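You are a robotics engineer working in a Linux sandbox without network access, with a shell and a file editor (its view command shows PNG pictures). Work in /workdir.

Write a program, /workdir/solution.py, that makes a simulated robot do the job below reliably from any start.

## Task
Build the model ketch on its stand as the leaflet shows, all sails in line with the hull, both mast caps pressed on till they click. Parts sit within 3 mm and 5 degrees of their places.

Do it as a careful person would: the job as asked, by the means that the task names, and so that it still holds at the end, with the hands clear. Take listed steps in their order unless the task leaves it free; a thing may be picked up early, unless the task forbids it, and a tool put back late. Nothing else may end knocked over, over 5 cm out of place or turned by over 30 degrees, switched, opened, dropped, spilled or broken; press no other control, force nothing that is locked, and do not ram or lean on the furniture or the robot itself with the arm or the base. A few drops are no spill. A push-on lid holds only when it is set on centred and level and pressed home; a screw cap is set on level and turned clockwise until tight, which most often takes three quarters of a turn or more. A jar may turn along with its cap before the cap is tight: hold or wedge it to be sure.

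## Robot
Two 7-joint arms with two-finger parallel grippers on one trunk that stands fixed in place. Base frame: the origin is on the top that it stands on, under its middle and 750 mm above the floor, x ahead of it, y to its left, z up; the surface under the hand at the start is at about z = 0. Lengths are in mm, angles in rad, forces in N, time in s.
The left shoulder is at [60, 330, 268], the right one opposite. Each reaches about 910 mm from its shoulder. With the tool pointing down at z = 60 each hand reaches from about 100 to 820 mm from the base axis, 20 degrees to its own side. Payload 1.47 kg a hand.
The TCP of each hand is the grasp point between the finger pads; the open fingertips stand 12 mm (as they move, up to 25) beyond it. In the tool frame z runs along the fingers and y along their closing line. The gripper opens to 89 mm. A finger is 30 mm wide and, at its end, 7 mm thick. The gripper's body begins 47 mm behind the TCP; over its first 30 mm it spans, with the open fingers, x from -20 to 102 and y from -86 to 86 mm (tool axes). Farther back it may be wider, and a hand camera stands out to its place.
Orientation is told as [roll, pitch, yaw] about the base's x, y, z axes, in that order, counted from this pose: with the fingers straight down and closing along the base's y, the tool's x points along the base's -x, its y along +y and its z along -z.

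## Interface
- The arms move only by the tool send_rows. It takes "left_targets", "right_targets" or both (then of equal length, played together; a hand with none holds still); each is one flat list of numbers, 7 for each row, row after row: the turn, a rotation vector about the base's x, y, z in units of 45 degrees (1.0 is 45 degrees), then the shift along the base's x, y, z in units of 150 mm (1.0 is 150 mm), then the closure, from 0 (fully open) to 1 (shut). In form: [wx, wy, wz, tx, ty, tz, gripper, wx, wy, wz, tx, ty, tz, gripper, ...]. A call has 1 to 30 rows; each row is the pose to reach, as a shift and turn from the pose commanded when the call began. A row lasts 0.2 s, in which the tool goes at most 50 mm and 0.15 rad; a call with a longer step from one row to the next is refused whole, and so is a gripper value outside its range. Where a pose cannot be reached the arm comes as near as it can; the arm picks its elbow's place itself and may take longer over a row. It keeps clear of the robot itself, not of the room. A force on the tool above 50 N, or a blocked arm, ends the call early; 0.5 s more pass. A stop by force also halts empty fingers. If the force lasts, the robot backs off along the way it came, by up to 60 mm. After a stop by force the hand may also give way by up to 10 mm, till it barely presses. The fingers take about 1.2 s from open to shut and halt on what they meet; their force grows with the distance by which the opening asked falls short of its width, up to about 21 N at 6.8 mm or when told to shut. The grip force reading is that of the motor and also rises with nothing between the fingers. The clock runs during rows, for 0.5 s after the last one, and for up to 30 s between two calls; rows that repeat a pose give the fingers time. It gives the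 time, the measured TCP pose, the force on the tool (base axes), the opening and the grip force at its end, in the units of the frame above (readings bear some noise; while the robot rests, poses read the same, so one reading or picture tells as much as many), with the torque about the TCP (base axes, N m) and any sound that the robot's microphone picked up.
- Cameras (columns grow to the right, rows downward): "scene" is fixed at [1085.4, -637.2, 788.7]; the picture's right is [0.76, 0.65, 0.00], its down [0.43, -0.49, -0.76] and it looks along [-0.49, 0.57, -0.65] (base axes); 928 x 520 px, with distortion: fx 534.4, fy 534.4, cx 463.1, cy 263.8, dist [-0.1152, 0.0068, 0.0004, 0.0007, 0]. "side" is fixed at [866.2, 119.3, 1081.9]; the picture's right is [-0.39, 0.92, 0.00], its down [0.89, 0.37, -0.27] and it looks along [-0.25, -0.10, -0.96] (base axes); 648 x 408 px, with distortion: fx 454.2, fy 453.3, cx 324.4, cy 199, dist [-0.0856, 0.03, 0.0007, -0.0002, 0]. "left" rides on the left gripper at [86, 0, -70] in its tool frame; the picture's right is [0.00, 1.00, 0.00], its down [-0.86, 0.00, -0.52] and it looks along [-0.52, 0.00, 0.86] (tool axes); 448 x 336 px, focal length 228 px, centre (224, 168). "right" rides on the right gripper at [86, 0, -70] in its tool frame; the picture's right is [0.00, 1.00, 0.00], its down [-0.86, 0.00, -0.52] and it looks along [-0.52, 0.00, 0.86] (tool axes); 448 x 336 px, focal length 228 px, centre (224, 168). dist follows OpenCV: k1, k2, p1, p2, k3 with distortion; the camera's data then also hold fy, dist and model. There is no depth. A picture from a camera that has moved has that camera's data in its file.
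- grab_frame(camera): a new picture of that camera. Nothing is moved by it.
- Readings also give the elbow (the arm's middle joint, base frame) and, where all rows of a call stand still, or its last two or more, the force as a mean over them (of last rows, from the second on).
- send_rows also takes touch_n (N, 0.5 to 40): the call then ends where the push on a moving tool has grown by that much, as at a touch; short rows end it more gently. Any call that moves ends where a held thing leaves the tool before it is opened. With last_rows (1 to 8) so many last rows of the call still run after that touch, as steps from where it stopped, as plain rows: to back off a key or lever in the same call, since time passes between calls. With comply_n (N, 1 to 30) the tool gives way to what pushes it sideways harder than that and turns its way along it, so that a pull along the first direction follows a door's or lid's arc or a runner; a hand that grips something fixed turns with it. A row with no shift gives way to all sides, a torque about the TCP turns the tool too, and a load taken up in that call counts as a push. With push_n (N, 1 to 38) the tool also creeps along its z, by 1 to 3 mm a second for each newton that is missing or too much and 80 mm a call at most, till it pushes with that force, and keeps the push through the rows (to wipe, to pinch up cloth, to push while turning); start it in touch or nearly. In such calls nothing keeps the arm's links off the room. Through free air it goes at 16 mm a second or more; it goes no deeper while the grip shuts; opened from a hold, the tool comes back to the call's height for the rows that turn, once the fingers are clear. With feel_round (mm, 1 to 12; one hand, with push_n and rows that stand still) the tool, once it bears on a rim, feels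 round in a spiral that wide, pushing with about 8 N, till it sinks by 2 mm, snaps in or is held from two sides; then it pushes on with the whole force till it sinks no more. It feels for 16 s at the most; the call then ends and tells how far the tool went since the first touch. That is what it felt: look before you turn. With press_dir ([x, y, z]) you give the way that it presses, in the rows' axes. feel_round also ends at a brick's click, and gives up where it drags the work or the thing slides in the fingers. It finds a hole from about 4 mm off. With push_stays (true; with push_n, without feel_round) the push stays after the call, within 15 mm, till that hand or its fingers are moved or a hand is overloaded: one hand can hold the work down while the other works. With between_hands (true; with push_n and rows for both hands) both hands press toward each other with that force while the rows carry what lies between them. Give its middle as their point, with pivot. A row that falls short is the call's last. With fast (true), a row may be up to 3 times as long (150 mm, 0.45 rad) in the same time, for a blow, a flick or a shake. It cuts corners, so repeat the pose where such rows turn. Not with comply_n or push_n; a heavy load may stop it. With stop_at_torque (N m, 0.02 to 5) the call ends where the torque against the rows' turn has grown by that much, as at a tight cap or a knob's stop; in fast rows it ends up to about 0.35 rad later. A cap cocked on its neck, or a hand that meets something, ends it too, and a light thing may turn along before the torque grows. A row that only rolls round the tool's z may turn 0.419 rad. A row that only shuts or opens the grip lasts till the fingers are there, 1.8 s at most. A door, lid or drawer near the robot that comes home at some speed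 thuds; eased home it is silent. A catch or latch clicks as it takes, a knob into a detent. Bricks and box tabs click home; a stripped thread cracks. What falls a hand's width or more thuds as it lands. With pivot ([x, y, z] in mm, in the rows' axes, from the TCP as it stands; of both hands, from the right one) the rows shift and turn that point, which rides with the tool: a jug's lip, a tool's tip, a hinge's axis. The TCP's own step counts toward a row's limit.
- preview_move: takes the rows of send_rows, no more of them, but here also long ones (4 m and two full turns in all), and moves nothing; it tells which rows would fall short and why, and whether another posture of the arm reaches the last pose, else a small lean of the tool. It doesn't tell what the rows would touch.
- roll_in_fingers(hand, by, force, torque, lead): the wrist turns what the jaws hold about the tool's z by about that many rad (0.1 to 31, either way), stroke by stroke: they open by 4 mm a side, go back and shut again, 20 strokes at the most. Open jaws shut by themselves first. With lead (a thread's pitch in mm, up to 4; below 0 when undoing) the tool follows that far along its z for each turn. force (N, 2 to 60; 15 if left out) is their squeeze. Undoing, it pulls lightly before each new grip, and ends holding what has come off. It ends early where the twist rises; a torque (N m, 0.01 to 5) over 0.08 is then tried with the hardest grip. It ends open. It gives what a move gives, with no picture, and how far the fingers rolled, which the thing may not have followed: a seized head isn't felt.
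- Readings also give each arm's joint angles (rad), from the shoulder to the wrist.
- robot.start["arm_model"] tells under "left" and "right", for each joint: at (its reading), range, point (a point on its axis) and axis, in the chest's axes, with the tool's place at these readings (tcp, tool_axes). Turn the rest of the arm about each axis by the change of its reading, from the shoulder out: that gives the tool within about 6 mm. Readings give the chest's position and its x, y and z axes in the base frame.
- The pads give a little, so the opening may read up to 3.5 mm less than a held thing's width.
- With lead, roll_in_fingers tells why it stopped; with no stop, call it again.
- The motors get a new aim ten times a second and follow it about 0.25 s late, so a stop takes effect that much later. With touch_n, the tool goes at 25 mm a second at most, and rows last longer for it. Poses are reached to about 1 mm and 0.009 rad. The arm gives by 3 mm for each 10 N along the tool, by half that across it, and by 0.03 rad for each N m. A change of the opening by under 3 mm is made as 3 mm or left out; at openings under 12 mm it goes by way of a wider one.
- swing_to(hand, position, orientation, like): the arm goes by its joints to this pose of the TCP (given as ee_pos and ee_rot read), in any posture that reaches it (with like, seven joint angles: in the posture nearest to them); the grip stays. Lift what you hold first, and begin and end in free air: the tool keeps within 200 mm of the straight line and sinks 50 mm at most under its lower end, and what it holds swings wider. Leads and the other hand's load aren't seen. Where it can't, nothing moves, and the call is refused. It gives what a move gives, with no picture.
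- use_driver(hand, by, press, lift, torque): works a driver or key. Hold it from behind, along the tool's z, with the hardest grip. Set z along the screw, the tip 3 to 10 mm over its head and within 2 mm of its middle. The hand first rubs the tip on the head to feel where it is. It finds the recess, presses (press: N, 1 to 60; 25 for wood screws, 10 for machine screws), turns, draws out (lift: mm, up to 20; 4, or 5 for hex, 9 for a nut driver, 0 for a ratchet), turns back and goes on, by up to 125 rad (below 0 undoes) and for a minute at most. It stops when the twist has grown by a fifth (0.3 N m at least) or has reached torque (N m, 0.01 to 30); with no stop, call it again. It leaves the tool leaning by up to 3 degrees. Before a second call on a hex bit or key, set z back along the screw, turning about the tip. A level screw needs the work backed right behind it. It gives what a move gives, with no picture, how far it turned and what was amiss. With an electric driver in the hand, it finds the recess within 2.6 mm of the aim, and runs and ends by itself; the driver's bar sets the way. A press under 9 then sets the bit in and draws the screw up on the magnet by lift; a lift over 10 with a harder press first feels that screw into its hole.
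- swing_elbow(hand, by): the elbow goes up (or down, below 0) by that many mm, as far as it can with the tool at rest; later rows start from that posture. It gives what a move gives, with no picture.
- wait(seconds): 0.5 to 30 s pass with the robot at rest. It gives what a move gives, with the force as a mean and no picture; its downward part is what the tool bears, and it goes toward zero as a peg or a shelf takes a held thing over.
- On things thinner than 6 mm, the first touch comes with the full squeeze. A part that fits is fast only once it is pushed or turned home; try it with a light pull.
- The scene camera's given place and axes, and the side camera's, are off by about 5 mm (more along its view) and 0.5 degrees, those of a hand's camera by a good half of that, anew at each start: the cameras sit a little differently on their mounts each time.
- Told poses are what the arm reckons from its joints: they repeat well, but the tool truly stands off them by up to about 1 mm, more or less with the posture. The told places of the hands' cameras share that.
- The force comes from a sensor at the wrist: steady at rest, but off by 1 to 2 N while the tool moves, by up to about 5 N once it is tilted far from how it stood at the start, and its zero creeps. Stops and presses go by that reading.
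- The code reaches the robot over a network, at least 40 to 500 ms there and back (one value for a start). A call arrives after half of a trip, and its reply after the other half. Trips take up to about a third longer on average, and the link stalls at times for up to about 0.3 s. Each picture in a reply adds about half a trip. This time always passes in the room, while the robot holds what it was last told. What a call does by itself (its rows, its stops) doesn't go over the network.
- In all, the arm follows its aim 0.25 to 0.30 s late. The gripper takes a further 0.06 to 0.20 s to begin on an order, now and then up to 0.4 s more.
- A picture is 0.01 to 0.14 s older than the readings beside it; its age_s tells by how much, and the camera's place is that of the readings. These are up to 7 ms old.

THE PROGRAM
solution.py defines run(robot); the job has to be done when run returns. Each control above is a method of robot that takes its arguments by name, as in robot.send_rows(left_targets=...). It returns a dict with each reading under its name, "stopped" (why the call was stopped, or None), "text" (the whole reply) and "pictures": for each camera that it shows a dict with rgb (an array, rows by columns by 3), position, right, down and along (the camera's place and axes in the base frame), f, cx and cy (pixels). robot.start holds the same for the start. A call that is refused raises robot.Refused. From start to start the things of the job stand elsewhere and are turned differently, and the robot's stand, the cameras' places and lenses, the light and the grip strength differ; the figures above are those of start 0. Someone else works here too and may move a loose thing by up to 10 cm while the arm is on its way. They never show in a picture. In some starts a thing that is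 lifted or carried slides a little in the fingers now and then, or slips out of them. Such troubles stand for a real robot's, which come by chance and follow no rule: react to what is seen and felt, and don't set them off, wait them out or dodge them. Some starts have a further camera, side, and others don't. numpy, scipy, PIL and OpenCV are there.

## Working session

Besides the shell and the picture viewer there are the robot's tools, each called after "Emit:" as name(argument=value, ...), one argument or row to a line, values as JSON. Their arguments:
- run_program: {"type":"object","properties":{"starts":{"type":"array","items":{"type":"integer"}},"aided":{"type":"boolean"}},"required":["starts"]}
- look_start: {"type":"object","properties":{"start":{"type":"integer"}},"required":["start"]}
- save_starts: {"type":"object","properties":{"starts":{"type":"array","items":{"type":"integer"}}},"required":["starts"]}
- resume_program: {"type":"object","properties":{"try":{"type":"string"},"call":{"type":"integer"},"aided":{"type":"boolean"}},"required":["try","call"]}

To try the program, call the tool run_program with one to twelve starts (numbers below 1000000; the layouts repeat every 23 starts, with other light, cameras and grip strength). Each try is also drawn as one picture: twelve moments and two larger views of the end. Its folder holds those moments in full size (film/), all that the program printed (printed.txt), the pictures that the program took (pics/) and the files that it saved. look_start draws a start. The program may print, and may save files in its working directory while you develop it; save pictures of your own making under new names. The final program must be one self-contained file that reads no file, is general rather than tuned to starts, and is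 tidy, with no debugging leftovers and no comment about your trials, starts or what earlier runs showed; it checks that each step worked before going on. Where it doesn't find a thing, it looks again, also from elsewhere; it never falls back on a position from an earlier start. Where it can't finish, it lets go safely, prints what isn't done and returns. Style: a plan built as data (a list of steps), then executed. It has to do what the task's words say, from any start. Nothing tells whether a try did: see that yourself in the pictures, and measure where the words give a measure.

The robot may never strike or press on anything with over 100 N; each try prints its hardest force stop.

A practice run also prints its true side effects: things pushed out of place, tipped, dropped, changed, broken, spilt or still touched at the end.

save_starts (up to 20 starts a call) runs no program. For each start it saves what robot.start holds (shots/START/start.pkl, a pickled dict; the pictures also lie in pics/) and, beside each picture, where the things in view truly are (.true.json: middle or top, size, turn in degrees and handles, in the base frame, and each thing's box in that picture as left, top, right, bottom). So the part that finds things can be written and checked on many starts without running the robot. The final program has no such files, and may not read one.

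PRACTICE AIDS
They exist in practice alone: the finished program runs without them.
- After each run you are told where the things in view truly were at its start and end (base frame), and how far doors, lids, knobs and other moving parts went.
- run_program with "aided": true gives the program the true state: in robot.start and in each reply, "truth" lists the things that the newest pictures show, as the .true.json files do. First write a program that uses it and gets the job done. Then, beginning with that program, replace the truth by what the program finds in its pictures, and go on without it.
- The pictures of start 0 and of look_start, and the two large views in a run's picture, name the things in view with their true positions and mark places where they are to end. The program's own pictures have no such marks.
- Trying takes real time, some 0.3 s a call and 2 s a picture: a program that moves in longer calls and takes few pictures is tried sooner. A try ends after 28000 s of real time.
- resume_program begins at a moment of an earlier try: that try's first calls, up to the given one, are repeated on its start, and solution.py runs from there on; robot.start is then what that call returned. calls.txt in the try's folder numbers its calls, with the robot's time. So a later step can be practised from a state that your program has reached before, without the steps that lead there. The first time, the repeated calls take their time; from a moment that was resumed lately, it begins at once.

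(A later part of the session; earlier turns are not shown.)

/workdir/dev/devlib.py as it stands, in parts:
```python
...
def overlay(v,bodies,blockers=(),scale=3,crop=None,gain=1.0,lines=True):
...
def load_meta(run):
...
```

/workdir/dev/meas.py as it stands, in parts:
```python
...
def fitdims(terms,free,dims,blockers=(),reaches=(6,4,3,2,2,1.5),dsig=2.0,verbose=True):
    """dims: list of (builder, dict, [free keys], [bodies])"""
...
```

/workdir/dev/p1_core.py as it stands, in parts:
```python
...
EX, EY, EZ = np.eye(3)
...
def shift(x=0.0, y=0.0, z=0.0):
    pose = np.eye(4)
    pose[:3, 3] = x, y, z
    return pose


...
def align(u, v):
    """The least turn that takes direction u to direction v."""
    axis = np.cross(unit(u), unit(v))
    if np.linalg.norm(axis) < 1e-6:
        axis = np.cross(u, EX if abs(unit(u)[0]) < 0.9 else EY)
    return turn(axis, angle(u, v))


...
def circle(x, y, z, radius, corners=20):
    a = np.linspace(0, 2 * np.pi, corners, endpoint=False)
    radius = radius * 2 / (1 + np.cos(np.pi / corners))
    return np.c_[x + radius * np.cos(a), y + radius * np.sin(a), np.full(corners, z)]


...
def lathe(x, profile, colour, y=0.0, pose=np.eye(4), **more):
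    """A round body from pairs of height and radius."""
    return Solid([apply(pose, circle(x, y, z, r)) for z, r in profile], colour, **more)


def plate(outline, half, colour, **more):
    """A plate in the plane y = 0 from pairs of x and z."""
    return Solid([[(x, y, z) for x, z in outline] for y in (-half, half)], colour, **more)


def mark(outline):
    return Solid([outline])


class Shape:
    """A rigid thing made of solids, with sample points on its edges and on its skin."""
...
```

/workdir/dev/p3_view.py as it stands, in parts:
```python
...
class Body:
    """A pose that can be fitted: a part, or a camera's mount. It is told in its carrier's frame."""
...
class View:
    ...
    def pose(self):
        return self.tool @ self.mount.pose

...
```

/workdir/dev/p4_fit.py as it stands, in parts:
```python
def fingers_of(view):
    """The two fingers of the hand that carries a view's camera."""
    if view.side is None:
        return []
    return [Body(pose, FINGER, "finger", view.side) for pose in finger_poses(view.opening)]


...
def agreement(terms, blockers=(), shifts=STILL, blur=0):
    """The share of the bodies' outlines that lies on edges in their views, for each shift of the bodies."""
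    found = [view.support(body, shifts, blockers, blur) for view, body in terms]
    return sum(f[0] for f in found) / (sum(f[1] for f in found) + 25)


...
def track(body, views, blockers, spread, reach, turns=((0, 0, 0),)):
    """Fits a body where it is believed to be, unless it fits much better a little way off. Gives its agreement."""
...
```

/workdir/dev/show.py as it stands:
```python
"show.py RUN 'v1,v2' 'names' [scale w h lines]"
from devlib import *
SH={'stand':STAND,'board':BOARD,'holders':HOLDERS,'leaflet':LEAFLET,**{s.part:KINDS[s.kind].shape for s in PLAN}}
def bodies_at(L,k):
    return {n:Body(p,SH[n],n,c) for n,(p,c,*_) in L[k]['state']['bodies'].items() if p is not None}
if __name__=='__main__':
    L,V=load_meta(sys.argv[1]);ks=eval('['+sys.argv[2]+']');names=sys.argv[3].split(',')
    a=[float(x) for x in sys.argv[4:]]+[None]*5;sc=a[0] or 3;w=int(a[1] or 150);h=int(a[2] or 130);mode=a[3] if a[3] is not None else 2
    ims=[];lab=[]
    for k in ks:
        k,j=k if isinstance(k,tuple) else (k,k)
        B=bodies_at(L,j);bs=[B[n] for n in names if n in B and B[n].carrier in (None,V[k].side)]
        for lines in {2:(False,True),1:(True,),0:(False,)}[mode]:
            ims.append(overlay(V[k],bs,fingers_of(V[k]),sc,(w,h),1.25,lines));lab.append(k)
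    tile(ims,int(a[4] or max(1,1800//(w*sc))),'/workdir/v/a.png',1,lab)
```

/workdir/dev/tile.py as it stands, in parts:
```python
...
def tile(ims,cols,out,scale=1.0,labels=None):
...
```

View /workdir/v/a.png

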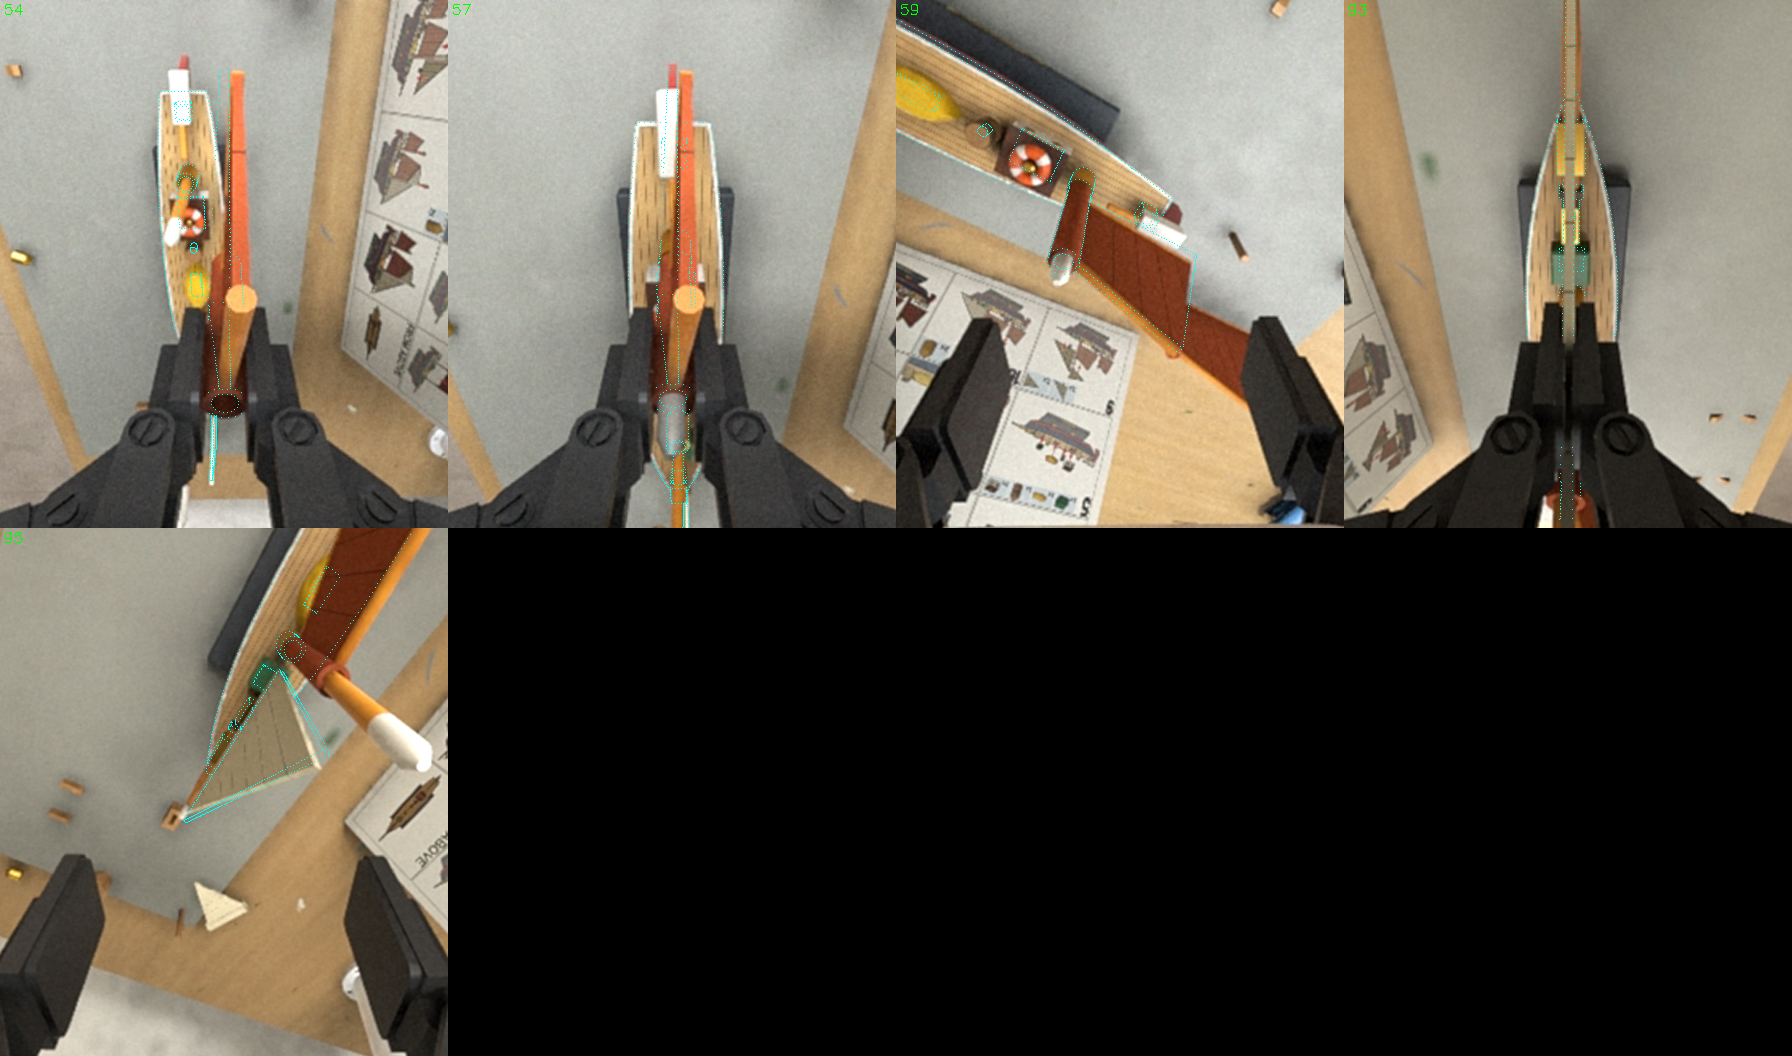

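```bash
cd /workdir/dev; python show.py 023 '(48,50),(49,50),(50,51)' 'small sail' 2.2 200 200 2 6; cp ../v/a.png ../v/b.png; python show.py 023 '(60,62),(61,62),(62,63)' 'large sail' 1.7 258 258 2 6; python - <<'EOF'
import cv2,numpy as np
a=cv2.imread('/workdir/v/a.png');b=cv2.imread('/workdir/v/b.png');w=min(a.shape[1],b.shape[1]);c=np.vstack([b[:,:w],a[:,:w]]);cv2.imwrite('/workdir/v/a.png',cv2.resize(c,None,fx=.75,fy=.75,interpolation=cv2.INTER_AREA))
EOF
cat meas.py | head -60; cat m24.py
```

```text
from devlib import *
def fitdims(terms,free,dims,blockers=(),reaches=(6,4,3,2,2,1.5),dsig=2.0,verbose=True):
    """dims: list of (builder, dict, [free keys], [bodies])"""
    bodies=list(free); first=[b.pose.copy() for b in bodies]
    piv=[apply(b.pose,b.shape.middle if b.shape else np.zeros(3)) for b in bodies]
    keys=[(i,k) for i,(_,d,ks,_) in enumerate(dims) for k in ks]
    d0=np.array([dims[i][1][k] for i,k in keys],float)
    nb=6*len(bodies)
    spread=np.r_[np.concatenate([free[b] for b in bodies]+[[]]),np.full(len(keys),dsig)].astype(float).clip(1e-3)
    ch=np.zeros(len(spread))
    def sp(k,d): bodies[k].pose=about(piv[k],twist(d))@first[k]
    def setd():
        for (i,k),v in zip(keys,d0+ch[nb:]): dims[i][1][k]=float(v)
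        for mk,d,ks,bs in dims:
            s=mk(d)
            for b in bs: b.shape=s
    setd()
    for reach in reaches:
        dc=[dims[i][0]({**dims[i][1],k:dims[i][1][k]+.01}).corners for i,k in keys]
        H=np.diag(spread**-2);g=ch/spread**2;tot=[]
        for v,b in terms:
            idx,px,n,l=v.edges(b,[] if b.name=='finger' else [*blockers,*fingers_of(v)])
            if not len(idx): continue
            off,tr=v.match(px,n,reach); tg=px+n*off[:,None]
            def miss(P): return ((v.pixels(apply(v.place(b),P))-tg)*n).sum(1)
            P=b.shape.points[idx]; r=miss(P); J=np.zeros((len(r),len(ch)))
            for k,bb in enumerate(bodies):
                if bb is b or bb is v.mount:
                    for j in range(6):
                        sp(k,ch[6*k:6*k+6]+.01*np.eye(6)[j]); J[:,6*k+j]=(miss(P)-r)/.01
                    sp(k,ch[6*k:6*k+6])
            for j,(i,k) in enumerate(keys):
                if any(b is x for x in dims[i][3]):
                    e=b.shape.ends[idx];s=b.shape.share[idx]
                    J[:,nb+j]=(miss(dc[j][e[:,0]]*(1-s)+dc[j][e[:,1]]*s)-r)/.01
            w=.5*tr*np.minimum(l,4)/(1+(r/(.4*reach))**2)**2
            H+=J.T@(J*w[:,None]);g=g+J.T@(w*r);tot.append(np.abs(r[tr>.5]))
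        ch-=np.linalg.solve(H,g)
        for k in range(len(bodies)): sp(k,ch[6*k:6*k+6])
        setd()
    sd=np.sqrt(np.diag(np.linalg.inv(H)))
    if verbose:
        print('median miss',np.median(np.concatenate(tot)).round(2))
        for k,b in enumerate(bodies): print(' ',b.name or 'mount',b.pose[:3,3],'head %.2f'%heading(b.pose),'ch',ch[6*k:6*k+6])
        print('  '+', '.join('%s=%.2f%s'%(k,dims[i][1][k],'?' if sd[nb+j]>.3 else '') for j,(i,k) in enumerate(keys)))
def mk_stand(d):
    s=[box(-d['L'],d['L'],d['W'],0,d['H'],'slate')]
    for x in (d['a'],d['b']):
        s+=[lathe(x,[(d['H'],d['r0']),(d['h1'],d['r1'])],'brass'),lathe(x,[(d['h1'],d['r2']),(d['h2'],d['r2']),(d['h3'],d['r3'])],'brass')]
    return Shape(*s)
SD=dict(L=102,W=38,H=13,a=-50,b=50,r0=9,h1=26,r1=7,r2=3.5,h2=35,h3=38,r3=1.5)
SD.update(L=100,W=40,H=17,a=-45,b=45,r0=9.6,r1=7.7,h1=30,r2=3.4,h2=40.5,h3=42,r3=2.2)
def logs():
    out={}
    for n,path,pos in ((7,'../runs/006_start7/log.pkl',(499,-65)),(1,'../runs/005_start1/log.pkl',(549,-65))):
        L,V,M=load_log(path)
        f=f'mount{n}.pkl'
        if os.path.exists(f):
            for s,p in pickle.load(open(f,'rb')).items(): M[s].pose=p
        out[n]=(L,V,M)
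from meas import *
from show import *
L,V=load_meta('022')
import m14
def lens2(l,w,z,p):
    u=np.linspace(-1,1,13);side=np.c_[u*l,-.3-w*(1-np.abs(u)**p),np.full(13,z)];return np.r_[side,side[::-1]*(1,-1,1)]
def din(d): return Shape(Solid([lens2(d['l0'],d['w0'],0,d['p']),lens2(d['l1'],d['w1'],d['z1'],d['p']),lens2(d['l2'],d['w2'],d['z2'],d['p']),lens2(d['l3'],.4,d['z3'],d['p'])],'y'),spacing=1.5)
def cas(d): return Shape(lathe(0,[(0,d['r0']),(d['z1'],d['r1']),(d['z2'],d['r1']),(d['z3'],d['r3'])],'o'),spacing=1.5)
def go(n,mk,D,ks,keys=None):
    T=[];F={};bs=[]
    for vs,P in ([([V[k] for k in kk],bodies_at(L,kk[0]+2)[n].pose) for kk in ks]+[(m14.VS[n],m14.B[n].pose)]):
        b=Body(shift(*P[:2,3],11)@turn(EZ,heading(P)),mk(D),n);track(b,vs,(),(2,2,.05,.05,.05,2),(3,3,0));bs.append(b);F[b]=(1,1,.05,.05,.05,1)
        for v in vs: v.mount=Body(v.mount.pose.copy());F[v.mount]=(.4,.4,.3,.1,.1,.1);T.append((v,b))
    fitdims(T,F,[(mk,D,keys or list(D),bs)],(),(3,2,2,1.5,1.5),dsig=.7,verbose=False);print({k:round(x,2) for k,x in D.items()},[round(agreement([t])[0],2) for t in T])
    return [overlay(v,[b],fingers_of(v),3,(100,100),1.3) for v,b in T]
ims=go('dinghy',din,dict(l0=26.4,w0=11.4,l1=26,w1=11,z1=8,l2=22.9,w2=8.2,z2=13,l3=20.5,z3=17,p=2.2),[(33,34,35,36)])
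ims+=go('cask',cas,dict(r0=7.5,r1=8,z1=6,z2=14,z3=20,r3=7.5),[(11,12,13,14)],['r0','r1','z3','r3'])
tile(ims,6,'../v/a.png')
print(L[-1]['truth']['dinghy'],L[-1]['truth']['water cask'],L[-1]['truth']['deck cabin'],L[-1]['truth']['mast cap'])
```

View /workdir/v/a.png

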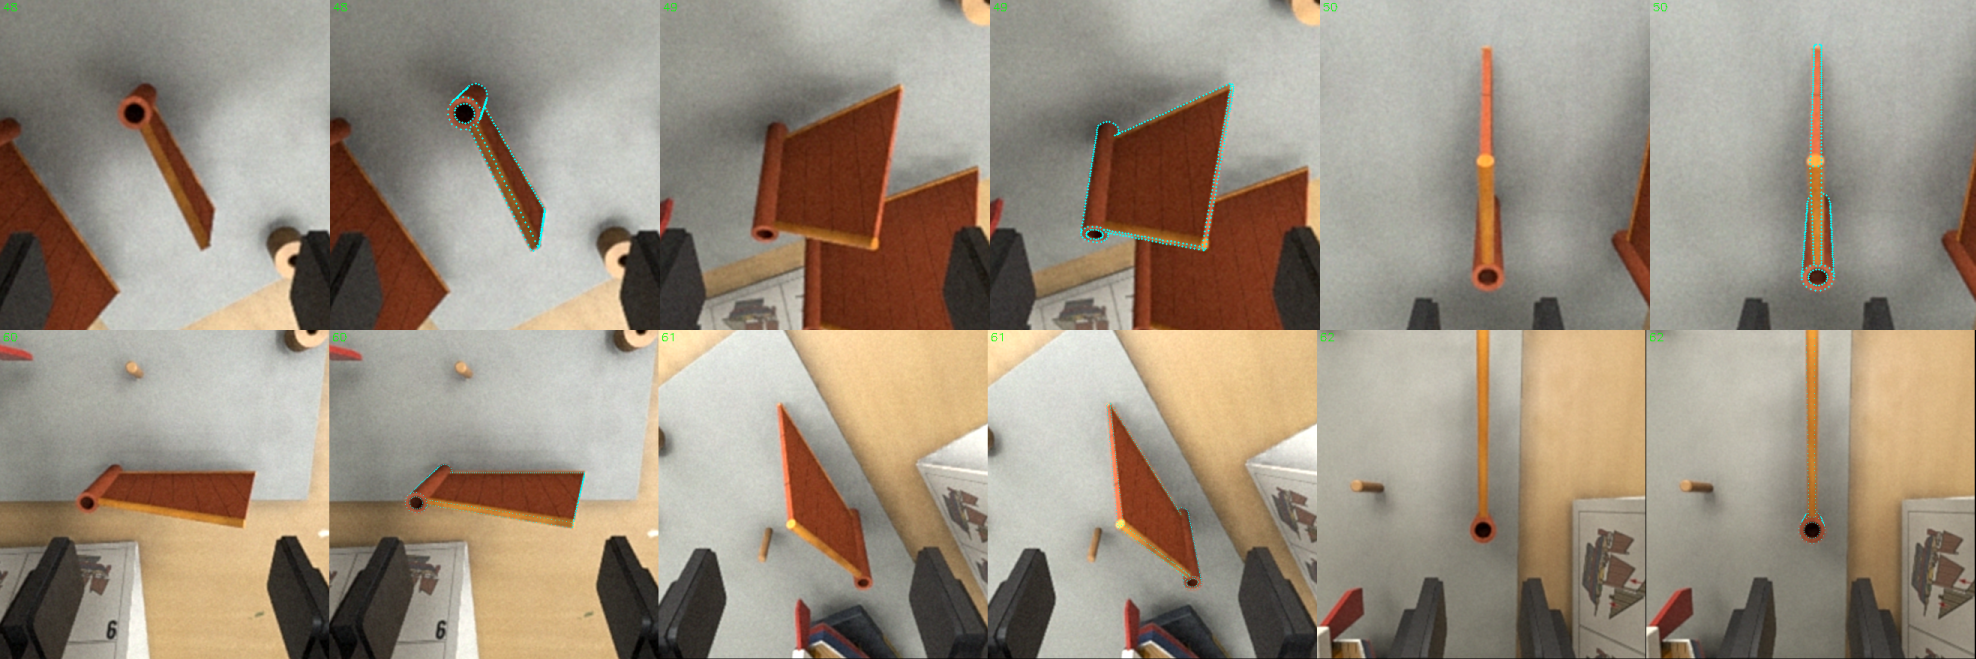

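```bash
cd /workdir/dev; cat > m25.py <<'EOF'
from meas import *
from show import *
L,V=load_meta('023')
def spar(a,b,r,c='o'):
    a,b=(np.array([x,0,z]) for x,z in (a,b))
    return lathe(0,[(0,r),(np.linalg.norm(b-a),r)],c,pose=shift(*a)@align(EZ,b-a))
def gaff(d):
    tack,clew,peak,throat=(-6,d['z0']),(d['x1'],d['z1']),(d['x2'],d['z2']),(-6,d['z3'])
    return Shape(lathe(0,[(0,d['r']),(d['h'],d['r'])],'t'),mark(circle(0,0,d['h'],d['ri'])),plate([tack,clew,peak,throat],d['t'],'t'),spar(tack,clew,d['rb']),spar(throat,peak,d['rg']))
def top(d): return Shape(lathe(0,[(0,d['r']),(d['h'],d['r'])],'t'),mark(circle(0,0,d['h'],d['ri'])),plate([(-6,d['z0']),(d['x1'],d['z1']),(-6,d['z3'])],d['t'],'t'))
def go(n,mk,D,ks,keys=None):
    T=[];F={};bs=[]
    for kk,j in ks:
        vs=[V[k] for k in kk];B=bodies_at(L,j)[n]
        b=Body(B.pose,mk(D),n,B.carrier);track(b,vs,(),(1,1,.3,1,1,3),(2,2,0),[(0,0,a) for a in range(-6,7)]);bs.append(b);F[b]=(1,1,.3,1,1,2)
        for v in vs: v.mount=Body(v.mount.pose.copy());F[v.mount]=(.3,.3,.3,.1,.1,.1);T.append((v,b))
    fitdims(T,F,[(mk,D,keys or list(D),bs)],(),(3,3,2,2,1.5,1.5),dsig=1,verbose=False);print(n,{k:round(x,2) for k,x in D.items()},[round(float(agreement([t])[0]),2) for t in T],[b.pose[:3,3] for b in bs])
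    return [overlay(v,[b],fingers_of(v),1.5,(220,260),1.3) for v,b in T]
ims=go('small sail',gaff,dict(r=6.8,h=80,ri=4.1,t=1.5,z0=12.5,x1=-83,z1=14,x2=-56,z2=104,z3=78,rb=2.3,rg=2.3),[((48,49,50,51),52),((59,),60),((53,54),54)])
ims+=go('large sail',gaff,dict(r=6.8,h=94,ri=4.1,t=1.5,z0=13.5,x1=-127,z1=16,x2=-89,z2=130,z3=91,rb=2.3,rg=2.3),[((60,61,62,63),64),((70,71),72),((65,66),66)])
ims+=go('topsail',top,dict(r=6.8,h=63,ri=4.1,t=1.6,z0=3.3,x1=-84,z1=41,z3=62),[((72,73,74,75),76)])
tile(ims,6,'../v/a.png')
for n in ('small sail','large sail','topsail','foresail'): print(L[20]['truth'][n])
EOF
python m25.py
```

```text
small sail {'r': 6.74, 'h': 79.92, 'ri': 4.3, 't': 1.56, 'z0': 12.7, 'x1': -83.09, 'z1': 14.06, 'x2': -56.49, 'z2': 104.85, 'z3': 77.43, 'rb': 2.08, 'rg': 2.41} [0.05, -0.01, 0.35, 0.53, 0.59, 0.73, 0.72] [array([-0.61, -0.86, 77.35]), array([ 500.4 , -156.58,  110.67]), array([-0.46, -0.25, 77.2 ])]
large sail {'r': 6.8, 'h': 94.21, 'ri': 4.22, 't': 1.64, 'z0': 13.46, 'x1': -126.92, 'z1': 16.12, 'x2': -89.76, 'z2': 130.34, 'z3': 90.84, 'rb': 1.63, 'rg': 2.33} [0.0, 0.0, 0.16, 0.84, 0.63, 0.62, 0.81, 0.8] [array([-21.85,  -0.14,  87.61]), array([498.97, -11.39, 112.39]), array([-21.24,  -0.21,  87.69])]
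topsail {'r': 6.71, 'h': 63.16, 'ri': 4.34, 't': 1.59, 'z0': 3.3, 'x1': -83.78, 'z1': 41.02, 'z3': 61.98} [0.03, -0.03, 0.21, 0.74] [array([ 0.1 ,  0.01, 63.39])]
{'name': 'small sail', 'centre': [495.0, -348.0, 62.0], 'size': [90.0, 14.0, 105.0], 'yaw': 90.0, 'tilt': 1, 'foot_top_z': [9.0, 116.0]}
{'name': 'large sail', 'centre': [410.0, -346.0, 75.0], 'size': [135.0, 14.0, 132.0], 'yaw': 90.0, 'tilt': 1, 'foot_top_z': [8.0, 143.0]}
{'name': 'topsail', 'centre': [410.0, 307.0, 41.0], 'size': [91.0, 14.0, 63.0], 'yaw': 90.0, 'tilt': 1, 'foot_top_z': [9.0, 74.0]}
{'name': 'foresail', 'centre': [490.0, 239.0, 84.0], 'size': [139.0, 3.0, 150.0], 'yaw': 90.0, 'tilt': 3, 'foot_top_z': [6.0, 162.0]}
```

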